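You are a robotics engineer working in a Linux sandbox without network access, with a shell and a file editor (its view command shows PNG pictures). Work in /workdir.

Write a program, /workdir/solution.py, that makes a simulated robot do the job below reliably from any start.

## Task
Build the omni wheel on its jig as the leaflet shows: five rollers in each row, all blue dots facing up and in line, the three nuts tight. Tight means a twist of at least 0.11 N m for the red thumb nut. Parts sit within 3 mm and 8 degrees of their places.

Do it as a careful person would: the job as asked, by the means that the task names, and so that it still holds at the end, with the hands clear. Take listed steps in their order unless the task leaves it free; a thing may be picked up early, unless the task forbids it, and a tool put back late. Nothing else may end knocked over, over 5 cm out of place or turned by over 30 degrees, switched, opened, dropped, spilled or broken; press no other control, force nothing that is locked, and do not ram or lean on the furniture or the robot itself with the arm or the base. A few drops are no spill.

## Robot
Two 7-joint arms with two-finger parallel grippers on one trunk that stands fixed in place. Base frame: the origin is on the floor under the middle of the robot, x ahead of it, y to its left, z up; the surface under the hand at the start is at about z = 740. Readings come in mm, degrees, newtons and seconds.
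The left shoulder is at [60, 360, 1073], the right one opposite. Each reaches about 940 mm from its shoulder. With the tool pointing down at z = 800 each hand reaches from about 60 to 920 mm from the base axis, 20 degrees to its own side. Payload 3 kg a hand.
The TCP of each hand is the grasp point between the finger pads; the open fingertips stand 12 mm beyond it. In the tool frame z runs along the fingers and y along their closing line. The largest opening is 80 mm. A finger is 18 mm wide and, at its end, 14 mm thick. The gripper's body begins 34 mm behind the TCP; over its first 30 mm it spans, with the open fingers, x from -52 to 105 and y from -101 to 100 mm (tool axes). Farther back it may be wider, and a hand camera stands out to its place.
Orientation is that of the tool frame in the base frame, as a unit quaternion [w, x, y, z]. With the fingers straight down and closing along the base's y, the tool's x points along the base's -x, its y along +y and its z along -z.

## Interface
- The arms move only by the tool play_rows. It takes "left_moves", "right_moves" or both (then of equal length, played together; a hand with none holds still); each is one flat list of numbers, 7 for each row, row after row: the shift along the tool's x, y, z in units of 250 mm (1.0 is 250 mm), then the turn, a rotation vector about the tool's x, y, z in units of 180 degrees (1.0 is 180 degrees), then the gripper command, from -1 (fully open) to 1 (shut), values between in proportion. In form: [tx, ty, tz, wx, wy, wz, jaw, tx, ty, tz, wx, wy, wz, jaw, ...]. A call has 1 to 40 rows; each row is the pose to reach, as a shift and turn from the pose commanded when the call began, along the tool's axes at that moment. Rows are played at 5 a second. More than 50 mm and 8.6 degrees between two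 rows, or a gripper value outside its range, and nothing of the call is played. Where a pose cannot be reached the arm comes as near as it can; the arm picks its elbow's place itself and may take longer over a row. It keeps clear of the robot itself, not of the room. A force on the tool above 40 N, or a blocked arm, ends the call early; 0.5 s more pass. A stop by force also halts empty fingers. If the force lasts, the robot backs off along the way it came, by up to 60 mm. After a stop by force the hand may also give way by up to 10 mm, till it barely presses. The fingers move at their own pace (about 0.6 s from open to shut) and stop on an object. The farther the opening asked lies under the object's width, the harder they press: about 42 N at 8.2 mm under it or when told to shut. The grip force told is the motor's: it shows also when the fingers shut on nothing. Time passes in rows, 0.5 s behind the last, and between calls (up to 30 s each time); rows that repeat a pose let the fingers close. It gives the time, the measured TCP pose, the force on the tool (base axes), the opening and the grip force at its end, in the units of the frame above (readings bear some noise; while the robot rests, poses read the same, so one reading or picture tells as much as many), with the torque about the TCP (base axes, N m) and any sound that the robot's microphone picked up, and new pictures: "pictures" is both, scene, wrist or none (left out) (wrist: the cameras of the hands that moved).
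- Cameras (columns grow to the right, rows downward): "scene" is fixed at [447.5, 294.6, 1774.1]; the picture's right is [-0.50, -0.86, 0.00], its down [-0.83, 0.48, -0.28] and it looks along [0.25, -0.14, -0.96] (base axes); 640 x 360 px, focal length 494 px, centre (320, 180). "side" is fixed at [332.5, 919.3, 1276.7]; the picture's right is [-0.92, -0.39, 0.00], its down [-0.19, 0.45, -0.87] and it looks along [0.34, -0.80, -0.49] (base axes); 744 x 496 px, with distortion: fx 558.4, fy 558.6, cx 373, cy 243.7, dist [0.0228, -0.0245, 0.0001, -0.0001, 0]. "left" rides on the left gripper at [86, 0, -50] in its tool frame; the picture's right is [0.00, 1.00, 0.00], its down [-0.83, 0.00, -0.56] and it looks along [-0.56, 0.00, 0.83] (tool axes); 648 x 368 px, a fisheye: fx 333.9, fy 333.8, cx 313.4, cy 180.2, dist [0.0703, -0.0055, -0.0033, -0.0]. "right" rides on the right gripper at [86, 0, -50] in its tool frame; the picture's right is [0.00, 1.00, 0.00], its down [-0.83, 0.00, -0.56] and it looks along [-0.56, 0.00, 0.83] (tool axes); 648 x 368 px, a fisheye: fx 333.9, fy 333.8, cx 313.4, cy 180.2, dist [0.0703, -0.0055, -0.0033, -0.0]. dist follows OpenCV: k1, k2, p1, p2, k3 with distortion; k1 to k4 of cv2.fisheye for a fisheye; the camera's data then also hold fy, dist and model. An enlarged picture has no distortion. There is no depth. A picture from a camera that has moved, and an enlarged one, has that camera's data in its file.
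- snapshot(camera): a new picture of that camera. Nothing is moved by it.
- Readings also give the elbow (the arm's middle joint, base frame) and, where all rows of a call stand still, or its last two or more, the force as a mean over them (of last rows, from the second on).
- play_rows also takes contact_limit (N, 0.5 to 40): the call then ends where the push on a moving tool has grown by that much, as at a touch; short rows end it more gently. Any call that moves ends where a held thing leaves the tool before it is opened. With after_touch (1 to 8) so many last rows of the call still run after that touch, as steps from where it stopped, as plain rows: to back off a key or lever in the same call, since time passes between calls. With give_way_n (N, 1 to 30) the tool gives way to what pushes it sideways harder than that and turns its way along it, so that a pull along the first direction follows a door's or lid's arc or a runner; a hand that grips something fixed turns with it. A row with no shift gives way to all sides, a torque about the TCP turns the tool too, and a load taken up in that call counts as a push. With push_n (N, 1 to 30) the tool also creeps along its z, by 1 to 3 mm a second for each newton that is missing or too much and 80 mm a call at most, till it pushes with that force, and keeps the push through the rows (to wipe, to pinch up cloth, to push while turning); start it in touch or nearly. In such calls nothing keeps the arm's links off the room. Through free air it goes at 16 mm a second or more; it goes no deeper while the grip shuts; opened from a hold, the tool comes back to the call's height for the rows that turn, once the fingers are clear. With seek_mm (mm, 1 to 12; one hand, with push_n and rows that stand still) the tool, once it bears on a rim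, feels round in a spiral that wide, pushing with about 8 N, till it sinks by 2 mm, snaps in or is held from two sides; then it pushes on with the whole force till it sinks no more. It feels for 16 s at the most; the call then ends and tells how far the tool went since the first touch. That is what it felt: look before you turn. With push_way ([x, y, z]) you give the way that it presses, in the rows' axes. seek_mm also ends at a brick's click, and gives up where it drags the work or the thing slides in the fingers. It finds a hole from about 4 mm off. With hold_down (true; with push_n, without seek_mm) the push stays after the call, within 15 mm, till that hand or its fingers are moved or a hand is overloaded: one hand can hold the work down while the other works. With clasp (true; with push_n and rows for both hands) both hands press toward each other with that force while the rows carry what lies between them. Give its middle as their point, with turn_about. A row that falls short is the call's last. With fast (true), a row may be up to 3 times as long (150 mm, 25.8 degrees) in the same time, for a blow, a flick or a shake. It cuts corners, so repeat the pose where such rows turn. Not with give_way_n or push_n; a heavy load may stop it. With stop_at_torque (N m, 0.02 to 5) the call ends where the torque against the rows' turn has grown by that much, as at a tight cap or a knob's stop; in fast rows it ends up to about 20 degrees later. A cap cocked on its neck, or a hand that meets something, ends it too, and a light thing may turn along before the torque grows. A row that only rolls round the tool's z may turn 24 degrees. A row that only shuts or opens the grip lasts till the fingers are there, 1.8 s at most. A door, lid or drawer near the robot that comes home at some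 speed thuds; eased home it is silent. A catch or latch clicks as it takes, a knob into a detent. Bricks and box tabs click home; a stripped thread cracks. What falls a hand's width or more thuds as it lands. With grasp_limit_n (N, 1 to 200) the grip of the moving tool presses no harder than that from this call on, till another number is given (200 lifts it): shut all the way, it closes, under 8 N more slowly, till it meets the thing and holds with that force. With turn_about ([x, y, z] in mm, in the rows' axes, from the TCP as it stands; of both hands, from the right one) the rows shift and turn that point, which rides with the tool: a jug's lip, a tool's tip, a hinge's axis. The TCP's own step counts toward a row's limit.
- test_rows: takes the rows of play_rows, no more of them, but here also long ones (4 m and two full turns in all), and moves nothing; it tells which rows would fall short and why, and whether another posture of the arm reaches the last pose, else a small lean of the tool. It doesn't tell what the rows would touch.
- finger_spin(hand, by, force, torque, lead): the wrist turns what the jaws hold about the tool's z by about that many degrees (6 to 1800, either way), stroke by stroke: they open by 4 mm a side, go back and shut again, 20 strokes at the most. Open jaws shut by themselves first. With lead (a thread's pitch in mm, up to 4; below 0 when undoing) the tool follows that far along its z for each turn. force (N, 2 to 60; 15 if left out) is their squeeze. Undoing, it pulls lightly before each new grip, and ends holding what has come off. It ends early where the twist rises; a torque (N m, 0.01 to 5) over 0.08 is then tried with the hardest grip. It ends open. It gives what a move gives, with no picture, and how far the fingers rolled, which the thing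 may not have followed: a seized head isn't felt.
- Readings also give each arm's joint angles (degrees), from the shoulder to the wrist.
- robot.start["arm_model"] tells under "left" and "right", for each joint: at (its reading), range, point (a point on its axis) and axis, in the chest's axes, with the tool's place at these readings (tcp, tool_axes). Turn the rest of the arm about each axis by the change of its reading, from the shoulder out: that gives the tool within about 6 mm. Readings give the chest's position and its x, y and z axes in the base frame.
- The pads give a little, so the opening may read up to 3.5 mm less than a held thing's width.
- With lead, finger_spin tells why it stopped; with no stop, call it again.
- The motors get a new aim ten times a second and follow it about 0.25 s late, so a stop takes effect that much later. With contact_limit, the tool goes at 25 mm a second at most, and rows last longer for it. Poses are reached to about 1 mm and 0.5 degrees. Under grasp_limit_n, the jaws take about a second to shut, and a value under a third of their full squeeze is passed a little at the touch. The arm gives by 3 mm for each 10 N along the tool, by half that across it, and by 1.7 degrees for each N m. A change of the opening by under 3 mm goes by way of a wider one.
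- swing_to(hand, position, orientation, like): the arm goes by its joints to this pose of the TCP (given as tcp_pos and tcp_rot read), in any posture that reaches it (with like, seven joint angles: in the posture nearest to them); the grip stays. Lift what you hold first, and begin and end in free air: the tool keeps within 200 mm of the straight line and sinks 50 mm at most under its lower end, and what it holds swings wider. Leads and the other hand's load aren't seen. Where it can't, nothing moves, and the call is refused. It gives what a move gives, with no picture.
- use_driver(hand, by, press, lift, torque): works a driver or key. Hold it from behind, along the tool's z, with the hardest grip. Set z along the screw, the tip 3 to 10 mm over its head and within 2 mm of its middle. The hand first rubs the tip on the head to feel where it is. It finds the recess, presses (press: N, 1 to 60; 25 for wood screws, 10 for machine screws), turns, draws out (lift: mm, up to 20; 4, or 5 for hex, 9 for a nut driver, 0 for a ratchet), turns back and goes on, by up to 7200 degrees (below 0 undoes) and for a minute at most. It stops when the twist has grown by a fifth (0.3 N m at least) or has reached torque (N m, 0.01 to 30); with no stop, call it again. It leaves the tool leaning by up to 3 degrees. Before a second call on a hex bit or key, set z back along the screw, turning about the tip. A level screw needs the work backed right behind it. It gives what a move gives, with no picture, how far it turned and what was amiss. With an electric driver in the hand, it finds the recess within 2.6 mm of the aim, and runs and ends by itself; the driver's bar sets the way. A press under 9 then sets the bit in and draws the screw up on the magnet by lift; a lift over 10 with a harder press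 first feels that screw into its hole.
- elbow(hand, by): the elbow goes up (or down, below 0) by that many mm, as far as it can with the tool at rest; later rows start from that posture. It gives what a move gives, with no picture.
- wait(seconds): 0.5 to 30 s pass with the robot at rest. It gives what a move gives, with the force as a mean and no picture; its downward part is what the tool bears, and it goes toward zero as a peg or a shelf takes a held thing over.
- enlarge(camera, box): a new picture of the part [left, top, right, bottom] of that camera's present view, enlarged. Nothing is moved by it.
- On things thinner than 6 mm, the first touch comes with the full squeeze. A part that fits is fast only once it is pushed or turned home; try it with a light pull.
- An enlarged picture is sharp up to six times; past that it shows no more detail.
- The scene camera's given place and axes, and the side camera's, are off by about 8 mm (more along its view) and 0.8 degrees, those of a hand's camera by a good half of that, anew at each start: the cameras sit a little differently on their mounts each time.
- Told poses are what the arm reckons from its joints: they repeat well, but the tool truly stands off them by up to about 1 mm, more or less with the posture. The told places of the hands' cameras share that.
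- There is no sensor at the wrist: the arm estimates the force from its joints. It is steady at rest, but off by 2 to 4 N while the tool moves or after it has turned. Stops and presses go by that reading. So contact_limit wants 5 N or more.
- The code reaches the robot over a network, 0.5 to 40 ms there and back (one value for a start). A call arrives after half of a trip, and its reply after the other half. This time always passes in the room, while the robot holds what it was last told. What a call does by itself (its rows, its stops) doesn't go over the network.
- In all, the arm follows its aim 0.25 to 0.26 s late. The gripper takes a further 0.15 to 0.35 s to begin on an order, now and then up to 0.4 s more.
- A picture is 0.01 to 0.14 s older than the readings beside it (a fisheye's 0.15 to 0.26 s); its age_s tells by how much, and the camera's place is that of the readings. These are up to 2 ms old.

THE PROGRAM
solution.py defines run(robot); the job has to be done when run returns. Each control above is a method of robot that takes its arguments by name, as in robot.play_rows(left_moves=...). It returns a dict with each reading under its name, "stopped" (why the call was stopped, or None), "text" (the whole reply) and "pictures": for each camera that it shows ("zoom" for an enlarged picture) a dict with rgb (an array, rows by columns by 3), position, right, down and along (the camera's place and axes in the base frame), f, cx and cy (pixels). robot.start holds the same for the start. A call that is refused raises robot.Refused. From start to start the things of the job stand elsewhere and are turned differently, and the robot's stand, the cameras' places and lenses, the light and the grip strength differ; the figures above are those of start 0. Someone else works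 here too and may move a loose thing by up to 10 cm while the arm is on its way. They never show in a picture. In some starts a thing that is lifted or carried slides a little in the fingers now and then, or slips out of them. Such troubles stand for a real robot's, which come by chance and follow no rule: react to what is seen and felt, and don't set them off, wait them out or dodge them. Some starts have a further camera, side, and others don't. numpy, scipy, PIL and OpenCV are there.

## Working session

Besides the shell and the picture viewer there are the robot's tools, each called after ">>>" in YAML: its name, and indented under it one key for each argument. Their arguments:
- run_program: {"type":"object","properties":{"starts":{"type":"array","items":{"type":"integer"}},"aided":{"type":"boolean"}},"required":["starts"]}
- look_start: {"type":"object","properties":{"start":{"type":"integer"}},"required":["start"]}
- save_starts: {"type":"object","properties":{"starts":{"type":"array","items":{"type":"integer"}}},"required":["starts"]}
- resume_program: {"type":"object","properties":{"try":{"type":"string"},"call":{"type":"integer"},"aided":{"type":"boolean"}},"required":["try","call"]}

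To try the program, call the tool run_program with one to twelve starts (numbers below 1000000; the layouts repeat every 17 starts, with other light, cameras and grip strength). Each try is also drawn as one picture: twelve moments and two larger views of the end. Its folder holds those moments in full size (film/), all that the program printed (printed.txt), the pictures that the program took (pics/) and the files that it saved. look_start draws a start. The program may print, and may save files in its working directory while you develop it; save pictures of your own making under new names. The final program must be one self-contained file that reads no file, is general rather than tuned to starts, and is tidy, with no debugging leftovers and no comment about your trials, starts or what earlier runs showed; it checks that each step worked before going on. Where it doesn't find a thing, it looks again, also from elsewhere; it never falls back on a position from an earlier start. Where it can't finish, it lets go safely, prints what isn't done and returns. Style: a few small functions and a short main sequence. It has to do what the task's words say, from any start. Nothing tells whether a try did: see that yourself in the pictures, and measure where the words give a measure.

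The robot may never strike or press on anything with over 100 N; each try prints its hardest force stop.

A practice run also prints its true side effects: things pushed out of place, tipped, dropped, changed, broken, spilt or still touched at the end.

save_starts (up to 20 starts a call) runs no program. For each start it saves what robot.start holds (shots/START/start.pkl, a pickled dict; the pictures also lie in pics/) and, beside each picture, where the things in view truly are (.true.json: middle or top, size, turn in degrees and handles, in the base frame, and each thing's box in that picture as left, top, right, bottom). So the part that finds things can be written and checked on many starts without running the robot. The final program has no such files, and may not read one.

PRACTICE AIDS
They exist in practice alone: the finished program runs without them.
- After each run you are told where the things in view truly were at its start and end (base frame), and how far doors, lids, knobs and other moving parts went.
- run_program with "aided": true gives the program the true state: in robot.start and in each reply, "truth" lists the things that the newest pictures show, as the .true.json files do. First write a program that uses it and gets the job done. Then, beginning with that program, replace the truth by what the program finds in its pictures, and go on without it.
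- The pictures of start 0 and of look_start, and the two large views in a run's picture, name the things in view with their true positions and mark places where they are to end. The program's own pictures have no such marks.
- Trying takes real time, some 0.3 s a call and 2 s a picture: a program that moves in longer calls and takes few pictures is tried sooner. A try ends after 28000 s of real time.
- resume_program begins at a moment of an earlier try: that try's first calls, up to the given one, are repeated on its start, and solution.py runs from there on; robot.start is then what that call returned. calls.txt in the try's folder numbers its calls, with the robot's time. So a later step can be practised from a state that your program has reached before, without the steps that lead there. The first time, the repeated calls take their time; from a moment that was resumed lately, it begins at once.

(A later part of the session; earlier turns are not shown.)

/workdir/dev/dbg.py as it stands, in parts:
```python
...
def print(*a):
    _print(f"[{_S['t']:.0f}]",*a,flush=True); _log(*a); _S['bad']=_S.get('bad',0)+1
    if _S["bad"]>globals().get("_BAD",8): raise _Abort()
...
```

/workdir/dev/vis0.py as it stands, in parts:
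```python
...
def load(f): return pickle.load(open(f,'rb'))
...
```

```bash
cd /workdir; cat dev/p4_task.py
```

```text
# ---------------------------------------------------------------- finding the things

def grounded(bench, view, thing):
    """The thing, slid along the line of sight onto the floor unless it clearly lies higher."""
    gap = bench.over_floor(corners(thing))
    if gap > 0.2 * norm(place(thing.pose) - place(view.camera)) / size(thing.part):
        return thing
    return Thing(thing.part, moved_to(thing.pose, view.at_height(place(thing.pose), thing.pose[2, 3] - gap)))


def scan(bench, hand, floor=TABLE_Z + BOARD[2]):
    """Adds what the hand's camera shows from where it is to the loose things."""
    wide = hand.look_round()
    for shape, parts in ((SIDE, (MIDDLE, SIDE)), (ROLLER, (ROLLER,)), (NUT, (NUT,))):
        for near in candidates(wide, shape, floor) if any(map(bench.missing, parts)) else []:
            sight = np.linspace(near, wide.at_height(near, near[2] + 30), 7)
            if bench.room(sight) < (2 if shape is NUT else 7):
                continue
            view = hand.look_at(near, size(shape) + 20)
            thing = recognise(view, shape, near, 12)
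            if thing and thing.part in parts and bench.room(place(thing.pose)[None]) > 3:
                bench.loose.append(grounded(bench, view, thing))
                if shape is SIDE and apart(thing.pose, bench.hub) > 2 * RIM and bench.over_floor(corners(thing)) > 7:
                    bench.posts.append((place(thing.pose), 31, -thing.part.thickness))


def lookouts(bench):
    """(point, distance, twist) for views that cover the table: its middle first, then hidden and outer places."""
    middle = [(-170, 330), (90, 330), (90, 100), (-170, 100), (-170, -100), (90, -100), (90, -330), (-170, -330)]
    outer = [(-170, -520), (90, -520), (210, -330), (-330, -330), (-330, 0), (-330, 330), (210, 330), (90, 520),
             (-170, 520)]
    views = [(x, y, 340, 0) for x, y in middle]
    views += [(60, y, 280, twist) for y, twist in product((-190, 0, 190), (-95, 95))]
    views += [(x, y, 340, 0) for x, y in outer] + [(x, y, 260, 40) for x, y in middle]
    return [(apply(bench.board, [x, y, 0]), distance, twist) for x, y, distance, twist in views]


def survey(bench, first=()):
    """Looks over the table, from one place after another, till no part is missing."""
    for point, distance, twist in [(point, 300, 0) for point in first] + lookouts(bench):
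        if not any(bench.missing(seat.part) for seat in bench.seats):
            break
        hand = min(bench.hands, key=lambda hand: norm(point - hand.shoulder) + 0.2 * norm(point - place(hand.aim)))
        hand.opening = 80
        with suppress(Setback):
            travel(bench, hand, hand.viewpoint(point, distance, twist or -hand.bearing(point), 20))
            scan(bench, hand)


def look_again(bench, hand, thing):
    """Corrects the pose of a thing under the hand, and tells whether it is there. A nut's ends aren't mixed up."""
    view = hand.look_at(place(thing.pose), size(thing.part) + 25)
    found = recognise(view, thing.part, place(thing.pose), 22)
    if found is None or found.part is not thing.part:
        return False
    pose = grounded(bench, view, found).pose
    thing.pose = pose @ turn(y=180 * (pose[:3, 2] @ thing.pose[:3, 2] < 0))
    return True


def measure_wheel(bench, view, hidden=()):
    """Corrects the hub's pose by the top plate's outline, if that shows well."""
    wheel = bench.wheel()
    level = max(i for i, thing in enumerate(wheel) if thing.part in PLATES)
    part, on_hub = wheel[level].part, inv(bench.hub) @ wheel[level].pose
    view = view.behind(apply(thing.pose, 1.08 * thing.part.hull) for thing in wheel[level + 1:] + list(hidden))
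    pose = fit(view, part, wheel[level].pose, [2, 2, 1, 0.01, 0.01, 2])
    if likeness(view, part, pose) > 0.45:
        bench.hub = pose @ inv(on_hub)


def check_seat(bench, hand, seat):
    """Looks whether a seat is filled, and how far its part stands over it."""
    part, goal = seat.part, bench.hub @ seat.pose
    view = hand.look_at(place(goal), size(part) + 14)
    heights, slack = ([0], [0.3, 0.3, 0.2, 0.3, 0.01, 0.5]) if part is ROLLER else ([0, 3, 6], [1, 1, 1, 0.5, 0.5, 1])
    poses = [fit(view, part, goal @ shift(z=z), slack, (2, 1.2, 0.7, 0.5)) for z in heights]
    pose = max(poses, key=lambda pose: likeness(view, part, pose))
    seat.height = pose[2, 3] - goal[2, 3]
    in_place = apart(pose, goal) < 2.6 and seat.height < (2 if part is ROLLER else 9)
    seat.filled = in_place and likeness(view, part, pose) > 0.5


def inspect(bench, hand, seats):
    """Looks at the wheel from above and notes which of these seats are filled."""
    middle = place(bench.hub @ shift(z=seats[0].pose[2, 3]))
    hand.opening = 80
    travel(bench, hand, hand.viewpoint(middle, 190, pitch=8))
    if seats[0].part not in PLATES:
        measure_wheel(bench, hand.look_at(middle, 72))
    for seat in seats:
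        check_seat(bench, hand, seat)


# ---------------------------------------------------------------- handling

def pick(bench, thing, seats):
    """Picks a loose thing up, after a fresh look from just over it; gives the hand."""
    seen_from = None
    for _ in range(4):
        way = way_to_pick(bench, thing, seats)
        if way is None:
            raise Setback(f"there is no room to grip the {thing.part.name}")
        hand, grip, tool = way
        if seen_from is hand and is_at(hand, tool @ shift(z=-55)):
            break
        hand.opening = grip.width + 11
        travel(bench, hand, tool @ shift(z=-55))
        if not look_again(bench, hand, thing) and not bench.hidden(thing, hand.aim @ hand.eye):
            bench.loose.remove(thing)
            bench.failed.append(tool)
            raise Setback(f"the {thing.part.name} is no longer there")
        seen_from = hand
    else:
        raise Setback(f"the {thing.part.name} doesn't lie still")
    hand.opening = grip.width + 11
    over = tool @ shift(z=-32)
    hand.move(over)
    if hand.approach(tool):
        hand.settle(tool, 0.7)
    elif not close(hand.pose(), tool, 3.5, 3):
        bench.failed.append(tool)
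        raise Setback(f"something is in the way at the {thing.part.name}")
    hand.set_fingers(0, grasp_limit_n=200 if thing.part in PLATES else 25)
    bench.loose.remove(thing)
    hand.grip, hand.load = grip, Thing(thing.part, inv(grip.pose))
    if not hand.holds():
        bench.failed.append(tool)
        raise Setback(f"the fingers missed the {thing.part.name}")
    if not hand.move(shift(z=32) @ tool if thing.part in PLATES else over, 12) or not hand.holds():
        raise Setback(f"the {thing.part.name} didn't come up")
    return hand


def let_go(hand):
    hand.set_fingers(min(hand.grip.width + 9, 80))
    hand.load = None
    hand.move(hand.aim @ shift(z=-55), 14)


def put_down(bench, hand):
    """Lays the held thing where either hand can take it afresh."""
    way = way_to_put_down(bench, hand)
    if way is None:
        raise Setback(f"there is no room for the {hand.load.part.name}")
    tool, = way
    travel(bench, hand, shift(z=20) @ tool)
    hand.approach(tool, 6)
    thing = Thing(hand.load.part, tool @ hand.load.pose)
    let_go(hand)
    if look_again(bench, hand, thing):
        bench.loose.append(thing)


def measure_load(hand):
    """Sees how the held thing sits between the fingers."""
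    part, tool = HELD_NUT if hand.load.part is NUT else hand.load.part, hand.pose()
    if part in PLATES:
        view = hand.look_at(apply(tool, [20, 0, 5]), 65)
    else:
        view = hand.look_at(place(tool @ hand.load.pose), size(part) + 12)
    slack = {ROLLER: [3, 3, 3, 0.5, 0.01, 0.5], HELD_NUT: [3, 3, 3, 0.05, 1, 0.01]}.get(part, part.slack)
    best, best_pose = 0.0, None
    for tilt, z, x in product((0, -8, 8), (0, 3, -3, 6), (0, -3, 3)):
        pose = fit(view, part, tool @ shift(x, 0, z) @ turn(y=tilt) @ hand.load.pose, slack)
        merit = likeness(view, part, pose) - abs(tilt) / 70
        if merit > best + 0.02:
            best, best_pose = merit, pose
        if best > 0.87:
            break
    if best < 0.6:
        raise Setback(f"the {part.name} doesn't sit in the fingers as it should")
    hand.load.pose = inv(tool) @ best_pose


def line_up(bench, hand, seat, twin):
    """Brings the held part exactly over its seat."""
    measure_load(hand)
    held = hand.load.pose
    if seat.part is NUT and not close(held, inv(hand.grip.pose), 5.5, 6):
        raise Setback("the nut has slid in the fingers")
    if seat.part not in PLATES:
        view = hand.look_at(place(bench.hub @ shift(z=seat.pose[2, 3])), 72)
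        measure_wheel(bench, view, [Thing(seat.part, hand.pose() @ held)])
        held = moved_to(inv(hand.grip.pose), place(held))
    goal = shift(z=seat.entry) @ bench.hub @ seat.pose @ twin @ inv(held)
    if not hand.move(hand.aim @ inv(hand.pose()) @ goal, 5, contact_limit=10):
        raise Setback(f"something is in the way of the {seat.part.name}")
    hand.settle(goal, 0.35)


def height_over(bench, hand, seat):
    return (hand.pose() @ hand.load.pose - bench.hub @ seat.pose)[2, 3]


def lower(bench, hand, seat):
    """Lowers the held part, going on after light touches."""
    for _ in range(3):
        goal = shift(z=seat.release - height_over(bench, hand, seat)) @ hand.aim
        if hand.move(goal, 1.2 if seat.part is NUT else 2.5, contact_limit=9 if seat.part in PLATES else 7):
            break
    if not hand.holds():
        raise Setback(f"the {seat.part.name} slipped out of the fingers")
    if seat.part is NUT:
        with suppress(Setback):
            measure_load(hand)


def fit_part(bench, hand, seat, twin):
    """Carries the held part to its seat and lowers it in."""
    travel(bench, hand, shift(z=47) @ bench.hub @ seat.pose @ twin @ hand.grip.pose)
    for _ in range(3):
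        line_up(bench, hand, seat, twin)
        lower(bench, hand, seat)
        if height_over(bench, hand, seat) < seat.inside:
            return
        hand.move(shift(z=47 - height_over(bench, hand, seat)) @ hand.aim, 8)
    raise Setback(f"the {seat.part.name} doesn't go in")


def rock(bench, seat):
    """Rocks a plate that hangs on a roller's end between loose fingers, so that it sinks onto its seat."""
    goal = bench.hub @ seat.pose
    hand, grip = cheapest([(hand.effort(goal @ grip.pose) + apart(hand.aim, goal) / 50, hand, grip)
                           for hand, grip in product(bench.hands, seat.part.grips) if not grip.drawback],
                          lambda hand, grip: turning(hand, goal @ grip.pose))
    hand.grip, hand.opening = grip, grip.width + 9
    travel(bench, hand, goal @ shift(z=45) @ grip.pose)
    hand.approach(goal @ shift(z=7) @ grip.pose)
    hand.set_fingers(grip.width + 1.5)
    for angle in (4, -4, 5.5, -5.5, 0):
        hand.move(goal @ turn(z=angle) @ shift(z=7) @ grip.pose, 1)
    let_go(hand)
    check_seat(bench, hand, seat)


def wound_back(bench, hand, seat):
    """The turn round a nut's seat at which strokes begin: the wrist far back, the fingers clear of the other nuts."""
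    pose = bench.hub @ seat.pose
    wanted = hand.bearing(place(pose)) - 45 * hand.side + STROKE / 2 - heading(pose[:3, 0])
    clear = 180 * round(wanted / 180)
    return turn(z=clear + np.clip(wanted - clear, -30, 30))


def start_thread(bench, hand, seat):
    """Gives the held nut a first turn on the tip of its stud. One that slid over the thread is to be turned over."""
    if height_over(bench, hand, seat) < 2.8:
        hand.load.pose = hand.load.pose @ turn(y=180)
        hand.move(shift(z=45) @ hand.aim, 5)
        raise Setback("the nut doesn't take the thread from this end")
    axis = shift(*place(hand.load.pose))
    hand.play([hand.aim @ axis @ shift(z=PITCH * angle / 360) @ turn(z=angle) @ inv(axis)
               for angle in range(0, STROKE, 8)])


def stroke(hand, squeeze, stages):
    """Grips a nut, turns it in stages, lets go and turns back; gives the twist that the nut has withstood.

    The opening ripples with the nut's eight corners once the nut stands still and the fingers slide round it.
    """
    start, step = hand.aim, STROKE / stages
    hand.roll(0, 0.6, step, grasp_limit_n=squeeze)
    widths = [hand.width()]
    while len(widths) < stages:
        hand.play([hand.aim @ turn(z=step)])
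        widths.append(hand.width())
    ripple = 2 * abs(np.mean((widths - np.mean(widths)) * np.exp(8j * np.radians(step) * np.arange(stages))))
    twist = LEVER * hand.squeeze() if ripple > 0.22 and np.ptp(widths) < 1.5 else 0.0
    hand.roll(NUT.grips[0].width + 8, -0.6, -to_numbers(inv(start) @ hand.aim)[5])
    if not close(hand.aim, start, 0.01, 0.01):
        hand.move(start)
    return twist


def screw_down(bench, seat):
    """Runs a started nut down its stud with a light grip, then tightens it with a firm one."""
    grip, top = NUT.grips[0], place(bench.hub @ shift(z=seat.pose[2, 3]))
    hand = min(bench.hands, key=lambda hand: hand.effort(bench.hub @ seat.pose @ wound_back(bench, hand, seat)
                                                         @ grip.pose @ turn(z=90)) + apart(hand.aim, bench.hub) / 100)
    on_hub = seat.pose @ wound_back(bench, hand, seat) @ shift(z=0.8) @ grip.pose
    hand.opening, tight = grip.width + 8, False
    for _ in range(4):
        travel(bench, hand, shift(z=40) @ bench.hub @ on_hub)
        measure_wheel(bench, hand.look_at(top, 72))
        check_seat(bench, hand, seat)
        if not seat.filled:
            raise Setback("the nut has come off its stud")
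        if tight and seat.height < 1:
            seat.slack = not all(other.filled for other in bench.seats)     # later nuts ease it a little
            return
        hand.approach(bench.hub @ on_hub)
        hand.settle(bench.hub @ on_hub, 0.35)
        for _ in range(round(seat.height / PITCH * 360 / STROKE + 0.8) if seat.height > 1 else 0):
            stroke(hand, 18, 1)
        tight = any(stroke(hand, 35, 11) > TIGHT for _ in range(3))
        hand.move(shift(z=40) @ hand.aim, 14)
    raise Setback("the nut doesn't get tight")


def fill_a_seat(bench, seats):
    """Fetches the nearest part for these seats and fits it, or else lays it where it can be taken better."""
    part = seats[0].part
    behind = bench.board @ shift(60)
    things = sorted((thing for thing in bench.loose if thing.part is part), key=lambda t: apart(t.pose, behind))
    thing = next((thing for thing in things if way_to_pick(bench, thing, seats)), None)
    if thing is None:
        bench.loose = [thing for thing in bench.loose if thing not in things]
        raise Setback(f"no {part.name} is within reach")
    hand = pick(bench, thing, seats)
    way = cheapest(ways_to_fit(bench, hand, hand.grip, seats),
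                   lambda seat, twin: turning(hand, bench.hub @ seat.pose @ twin @ hand.grip.pose))
    if way is None:
        put_down(bench, hand)
        return
    seat, twin = way
    fit_part(bench, hand, seat, wound_back(bench, hand, seat) if part is NUT else twin)
    if part is NUT:
        start_thread(bench, hand, seat)
    let_go(hand)
    check_seat(bench, hand, seat)
    if not seat.filled:
        raise Setback(f"the {part.name} doesn't sit right")


def active(bench):
    return max(bench.hands, key=lambda hand: apart(hand.aim, hand.home))


def recover(bench, seats):
    """After a setback: frees the hand, then sees what is on the wheel and where the rest lies."""
    hand = active(bench)
    here = np.r_[hand.aim[:2, 3], TABLE_Z]
    if hand.holds():
        put_down(bench, hand)
    elif hand.load:
        let_go(hand)
    if norm(here[:2] - bench.hub[:2, 3]) < 130:
        inspect(bench, hand, seats)
        scan(bench, hand, bench.hub[2, 3] + seats[0].pose[2, 3])
    survey(bench, [here])


def advance(bench, seats):
    """Does the next thing that a step needs; tells whether the step is done."""
    if active(bench).load:
        raise Setback("the hand isn't free")
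    crowding = [thing for thing in bench.loose if thing.part is NUT and apart(thing.pose, bench.hub) < 122
                and len(bench.wheel()) == 1 and way_to_pick(bench, thing, [])]
    high = [seat for seat in seats if seat.filled and seat.height > 2]
    empty = [seat for seat in seats if not seat.filled]
    slack = [seat for seat in seats if seat.slack]
    if crowding:
        put_down(bench, pick(bench, crowding[0], []))
    elif high:
        (screw_down if high[0].part is NUT else rock)(bench, high[0])
    elif empty:
        fill_a_seat(bench, empty)
    elif slack:
        screw_down(bench, slack[0])
    else:
        inspect(bench, active(bench), seats)
        if not all(seat.filled and seat.height <= 2 for seat in seats):
            raise Setback(f"a {seats[0].part.name} has left its seat")
        return True
    return False


def do_step(bench, seats):
    """Fills the seats of one step and checks them all, with new tries after setbacks."""
    tries = 30 + 3 * len(seats)
    while tries > 0:
        try:
            if advance(bench, seats):
                return
            tries -= 1
        except Setback as setback:
            print(f"Trying again: {setback}.")
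            tries -= 3
            with suppress(Setback):
                recover(bench, seats)
    raise Setback("too many tries have failed")


def get_ready(hands, seats):
    """Finds the hub, and makes both arms and their cameras agree on where it is."""
    for hand in hands:
        hand.swing(hand.home)
    first, rough = find_hub(hands)
    second, = (hand for hand in hands if hand is not first)
    hub = calibrate(first, rough)
    first.swing(first.home)
    second.swing(second.viewpoint(place(hub), 300))
    second.offset = shift(*place(hub) - place(calibrate(second, hub)))
    second.aim = second.offset @ second.aim
    return Bench(hands, hub, seats)


def withdraw(hand):
    """Sets down whatever the hand still holds, and takes it clear of the table."""
    with suppress(Setback):
        if hand.holds():
            hand.move(shift(z=TABLE_Z - hand.aim[2, 3]) @ hand.aim, 4, contact_limit=6)
        if hand.load:
            let_go(hand)
        hand.swing(hand.home)


def run(robot):
    hands, steps = [Hand(robot, "right"), Hand(robot, "left")], wheel_steps()
    try:
        bench = get_ready(hands, sum(steps.values(), []))
        survey(bench)
        for name in list(steps):
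            do_step(bench, steps[name])
            del steps[name]
        print("The wheel is built.")
    except Exception as trouble:
        print(f"Stopped: {trouble}. Not done: {', '.join(steps)}.")
    for hand in hands:
        withdraw(hand)
```

```bash
cd /workdir; cat > /tmp/creep.py <<'E'
import cv2, numpy as np, sys, glob, json
for s in sys.argv[1:]:
    fs=sorted(glob.glob(f'runs/034_start{s}/film/*.png'))
    ims=[cv2.imread(f) for f in fs]
    a,b=ims[1],ims[-1]
    def blue(im):
        h=cv2.cvtColor(im,cv2.COLOR_BGR2HSV)
        m=((h[...,0]>95)&(h[...,0]<120)&(h[...,1]>60)).astype(np.uint8)
        n,l,st,c=cv2.connectedComponentsWithStats(m); k=1+np.argmax(st[1:,4])
        return st[k]
    x,y,w,h,_=blue(b)
    cr=lambda im: cv2.resize(im[max(0,y-10):y+h+10,max(0,x-10):x+w+10],None,fx=4,fy=4,interpolation=cv2.INTER_CUBIC)
    d=cv2.absdiff(a,b)
    out=np.vstack([cr(a),cr(b),cr(np.clip(d.astype(int)*3,0,255).astype(np.uint8))])
    cv2.imwrite(f'/tmp/creep_{s}.png',cv2.resize(out,None,fx=0.7,fy=0.7,interpolation=cv2.INTER_AREA))
    print(s,a.shape,(x,y,w,h))
E
python3 /tmp/creep.py 45 42
```

```text
45 (400, 640, 3) (np.int32(184), np.int32(83), np.int32(230), np.int32(164))
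42 (400, 640, 3) (np.int32(296), np.int32(84), np.int32(155), np.int32(218))
```

View /tmp/creep_45.png

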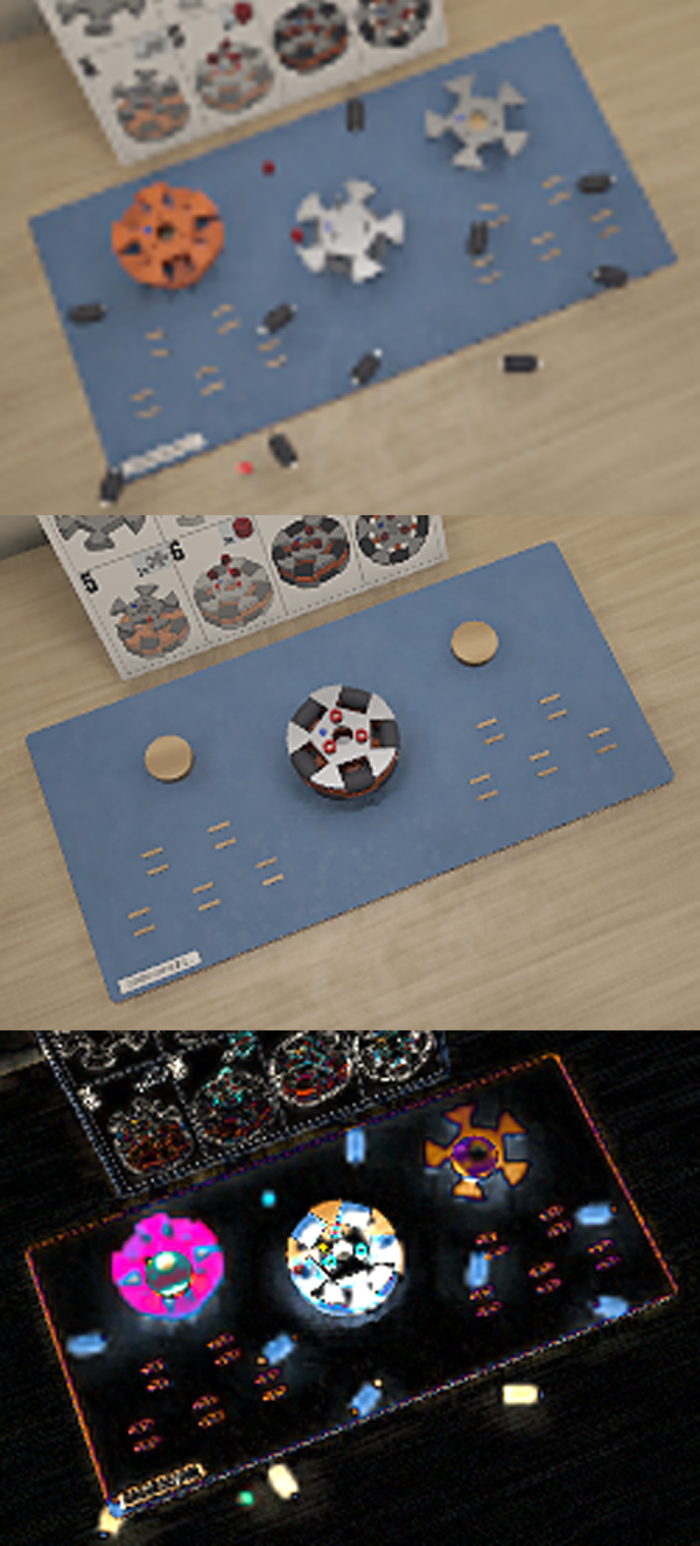

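```bash
cd /workdir; cat > /tmp/creep2.py <<'E'
import cv2, numpy as np, sys, glob, json
for s in sys.argv[1:]:
    d=f'runs/034_start{s}'
    fs=sorted(glob.glob(d+'/film/*.png'))
    a,b=[cv2.imread(f) for f in (fs[1],fs[-1])]
    cam=json.load(open(d+'/pics/000_scene.json'))
    h=cv2.cvtColor(b,cv2.COLOR_BGR2HSV)
    m=((h[...,0]>95)&(h[...,0]<120)&(h[...,1]>50)).astype(np.uint8)
    n,l,st,c=cv2.connectedComponentsWithStats(m)
    best=None
    for k in np.argsort(-st[1:,4])[:4]+1:
        if best is None or np.hypot(*(c[k]-[320,200]))<np.hypot(*(c[best]-[320,200])) and st[k,4]>4000: best=k
    hull=cv2.convexHull(np.argwhere(l==best)[:,::-1].astype(np.int32))
    M=np.zeros(m.shape,np.uint8); cv2.fillConvexPoly(M,hull,1)
    ctr=np.argwhere(M).mean(0)[::-1]
    M=cv2.dilate(M,np.ones((13,13)))
    f=lambda im: cv2.GaussianBlur(im[...,0].astype(np.float32)-im[...,2],(0,0),1.6)
    dd=cv2.GaussianBlur(cv2.absdiff(cv2.GaussianBlur(a,(0,0),1.5),cv2.GaussianBlur(b,(0,0),1.5)).max(2),(0,0),1)
    ha=cv2.cvtColor(a,cv2.COLOR_BGR2HSV)
    bad=cv2.dilate((cv2.morphologyEx((dd>35).astype(np.uint8),cv2.MORPH_OPEN,np.ones((5,5)))),np.ones((11,11)))
    M[bad>0]=0
    W=np.eye(2,3,dtype=np.float32)
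    try:
        cc,W=cv2.findTransformECC(f(a),f(b),W,cv2.MOTION_EUCLIDEAN,(3,200,1e-6),M,1)
    except cv2.error as e:
        print(s,'no fit'); continue
    def ground(p):
        u,v=p[0],p[1]-20
        r=np.array(cam['along'])+np.array(cam['right'])*(u-cam['cx'])/cam['f']+np.array(cam['down'])*(v-cam['cy'])/cam['f']
        P=np.array(cam['position']); return P+r*(745-P[2])/r[2]
    p2=W@np.r_[ctr,1]
    print(s,fs[1][-8:],'cc %.3f'%cc,'board centre',ground(ctr).round(0)[:2],'shift mm',(ground(p2)-ground(ctr)).round(1)[:2],'turn %.2f'%np.degrees(np.arctan2(W[1,0],W[0,0])))
E
python3 /tmp/creep2.py 41 42 43 44 45 51 52 53 54 1016 2036 3023
```

```text
41 _40s.png cc 0.995 board centre [681.  15.] shift mm [-0.   0.3] turn 0.02
42 _40s.png cc 0.995 board centre [669.  56.] shift mm [-2.8  2.5] turn 0.04
43 _41s.png cc 0.997 board centre [ 659. -142.] shift mm [ 1.1 -0.8] turn 0.04
44 _41s.png cc 0.996 board centre [671. -43.] shift mm [-0.6  0.2] turn -0.04
45 _40s.png cc 0.983 board centre [670.  38.] shift mm [-0.7  3.9] turn 0.03
51 _40s.png cc 0.994 board centre [652. 143.] shift mm [ 0.5 -0.9] turn 0.01
52 _45s.png cc 0.996 board centre [648.  74.] shift mm [ 1.3 -0.1] turn 0.04
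53 _41s.png cc 0.987 board centre [682.  73.] shift mm [0.8 1.2] turn 0.00
54 _43s.png cc 0.999 board centre [738.   6.] shift mm [ 0.3 -0.8] turn 0.02
1016 _39s.png cc 0.997 board centre [ 682. -115.] shift mm [-0.2  0.9] turn 0.05
2036 _40s.png cc 0.987 board centre [673. -64.] shift mm [0.9 0.7] turn 0.00
3023 _42s.png cc 0.957 board centre [705. 298.] shift mm [1.4 1.9] turn 0.06
```

```bash
cd /workdir; cat > /tmp/ends.py <<'E'
import cv2, numpy as np, glob, json
tiles=[]
for s in [41,42,43,44,45,51,52,53,54,1016,2036,3023]:
    fs=sorted(glob.glob(f'runs/034_start{s}/pics/*_zoom.png'),key=lambda f:int(f.split('/')[-1].split('_')[0]))
    im=cv2.imread(fs[-4]); h,w=im.shape[:2]; k=400/max(h,w)
    im=cv2.resize(im,None,fx=k,fy=k,interpolation=cv2.INTER_AREA)
    t=np.zeros((400,400,3),np.uint8); t[:im.shape[0],:im.shape[1]]=im
    cv2.putText(t,str(s),(5,25),0,0.8,(0,255,255),2); tiles.append(t)
cv2.imwrite('/tmp/ends.png',np.vstack([np.hstack(tiles[i:i+4]) for i in (0,4,8)]))
E
python3 /tmp/ends.py
```

```text
(no output)
```

View /tmp/ends.png

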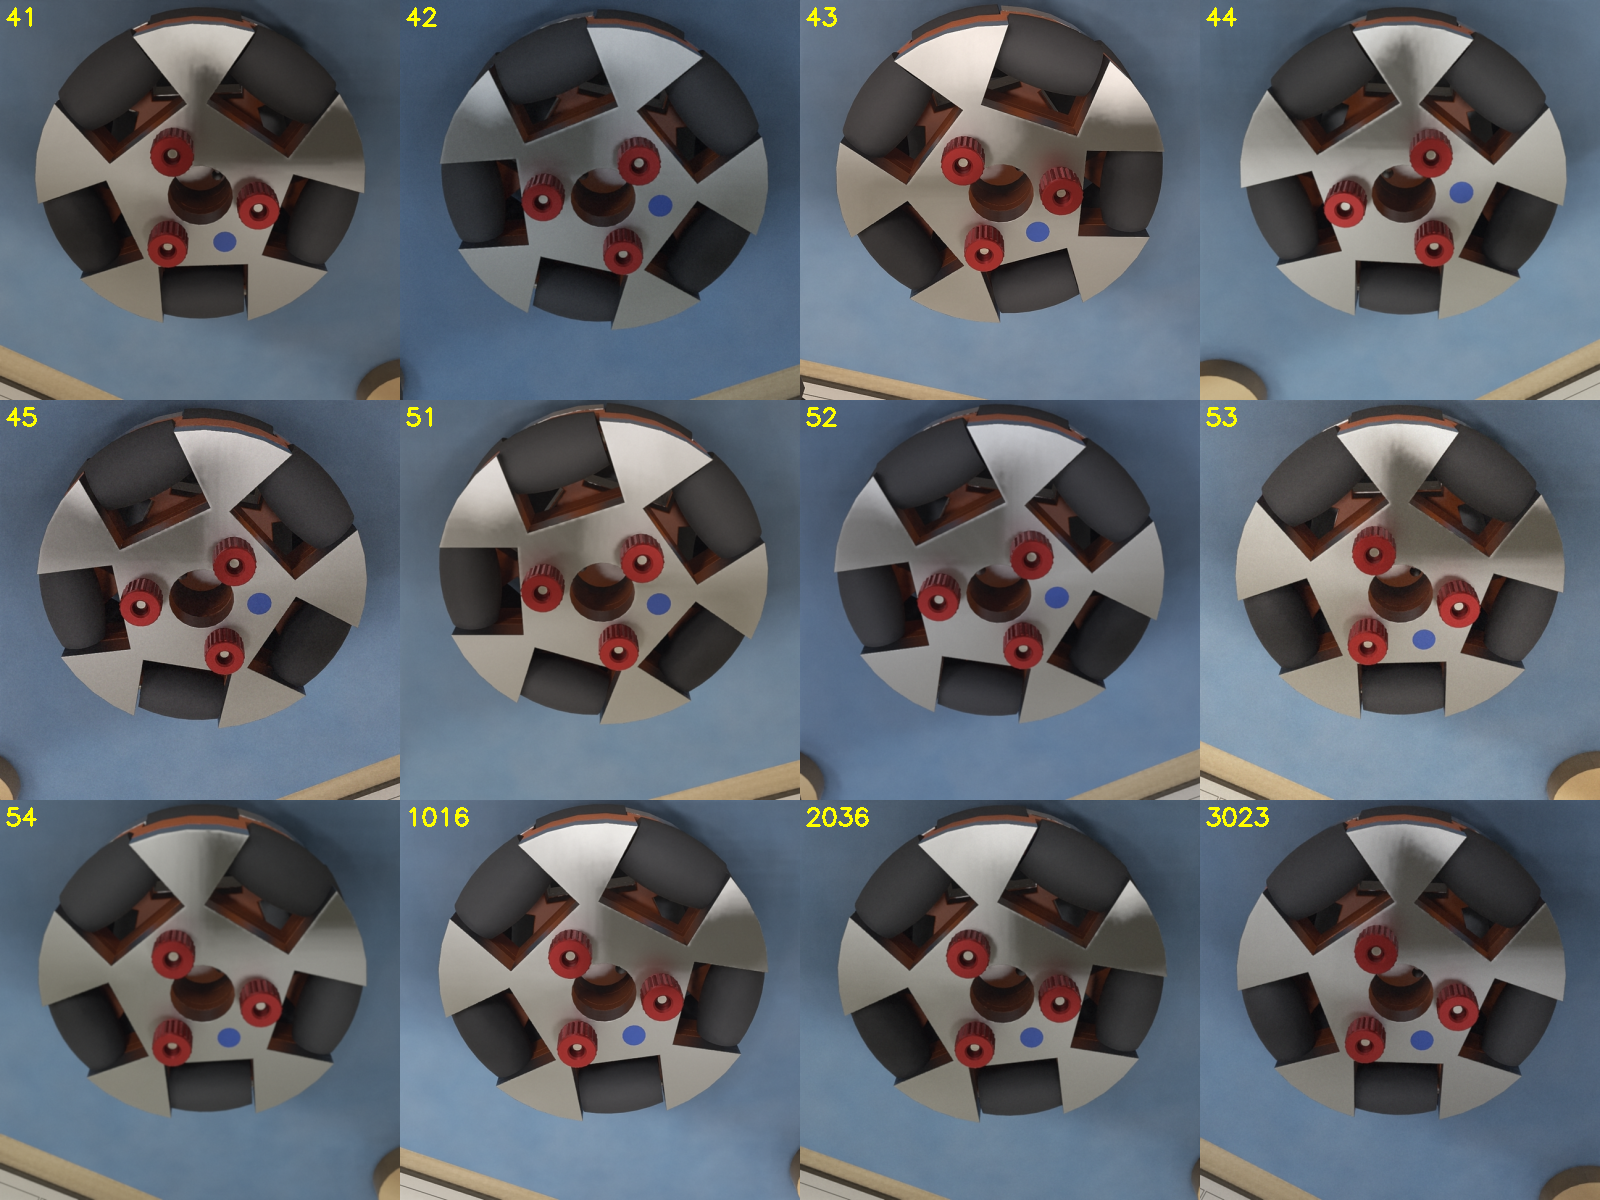

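>>> look_start:
  start: 45

```text
t: 0.0
left_tcp_pos: [558.7, 399.7, 1013.6]
left_tcp_rot: [-0.001, 0.001, 1.0, 0.0]
left_force: [0.0, 0.0, 0.0]
left_torque: [0.0, 0.0, 0.0]
left_gripper_width: 80.0
left_gripper_force: 0.0
left_joint angles: [-6.1, -4.0, 1.5, 132.3, 0.2, 51.7, -4.7]
left_elbow: [120.0, 364.0, 1393.8]
right_tcp_pos: [670.9, -187.5, 1108.6]
right_tcp_rot: [0.0, 0.0, 1.0, 0.0]
right_force: [0.0, 0.0, 0.0]
right_torque: [0.0, 0.0, 0.0]
right_gripper_width: 80.0
right_gripper_force: 0.0
right_joint angles: [11.8, 14.0, 4.5, 94.6, -1.1, 71.4, 16.4]
right_elbow: [211.9, -322.2, 1359.8]
chest position: [0.0, -0.1, 1073.1]
chest axes: [[1.0, 0.0004, 0.0], [-0.0004, 1.0, 0.0], [0.0, 0.0, 1.0]]
pictures: runs/035_start45/pics/000_scene.png, runs/035_start45/pics/000_right.png, runs/035_start45/pics/000_left.png, runs/035_start45/pics/000_side.png
```

>>> look_start:
  start: 42

```text
t: 0.0
left_tcp_pos: [468.0, 359.2, 1084.9]
left_tcp_rot: [-0.001, -0.001, 1.0, 0.0]
left_force: [0.0, 0.0, 0.0]
left_torque: [0.0, 0.0, 0.0]
left_gripper_width: 80.1
left_gripper_force: 0.0
left_joint angles: [1.0, -25.0, -0.8, 142.2, -0.4, 62.9, 0.5]
left_elbow: [0.9, 362.0, 1394.0]
right_tcp_pos: [527.0, -15.9, 1044.1]
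right_tcp_rot: [0.0, -0.001, 1.0, 0.0]
right_force: [0.0, 0.0, 0.0]
right_torque: [0.0, 0.0, 0.0]
right_gripper_width: 80.1
right_gripper_force: 0.0
right_joint angles: [31.6, 6.9, 5.0, 113.9, -0.7, 59.2, 36.8]
right_elbow: [157.9, -291.0, 1377.0]
chest position: [-0.1, -0.0, 1072.7]
chest axes: [[1.0, 0.0, 0.0], [0.0, 1.0, 0.0], [0.0, 0.0, 1.0]]
pictures: runs/036_start42/pics/000_scene.png, runs/036_start42/pics/000_right.png, runs/036_start42/pics/000_left.png, runs/036_start42/pics/000_side.png
```

```bash
cd /workdir; cat > /tmp/marks.py <<'E'
import cv2, numpy as np
rows=[]
for s,d in ((45,'035'),(42,'036')):
    a=cv2.imread(f'runs/{d}_start{s}/pics/000_scene.png')
    f=cv2.imread(f'runs/034_start{s}/film.png')
    print(a.shape,f.shape)
    col=f[600:,5:600].max((1,2)); top=600+np.argmax(col>20); b=f[top:top+360,:640]
    print('top',top)
    mag=lambda im:(im[...,0]>200)&(im[...,2]>200)&(im[...,1]<80)
    t=[]
    p0=None
    for im in (a,b):
        p=np.argwhere(mag(im))[:,::-1]
        print(s,len(p),p.min(0),p.max(0),p.mean(0).round(2))
        if p0 is None: p0=p.mean(0).astype(int)
        t.append(cv2.resize(im[p0[1]-45:p0[1]+45,p0[0]-60:p0[0]+60],None,fx=6,fy=6,interpolation=cv2.INTER_NEAREST))
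    rows.append(np.hstack(t))
cv2.imwrite('/tmp/marks.png',np.vstack(rows))
E
python3 /tmp/marks.py
```

```text
(360, 640, 3) (1000, 1280, 3)
top 620
45 966 [193  80] [404 235] [297.85 146.2 ]
45 499 [272 114] [321 156] [296.2  134.62]
(360, 640, 3) (1000, 1280, 3)
top 620
42 902 [284  64] [433 291] [367.11 163.69]
42 462 [349 144] [396 186] [372.1  163.61]
```

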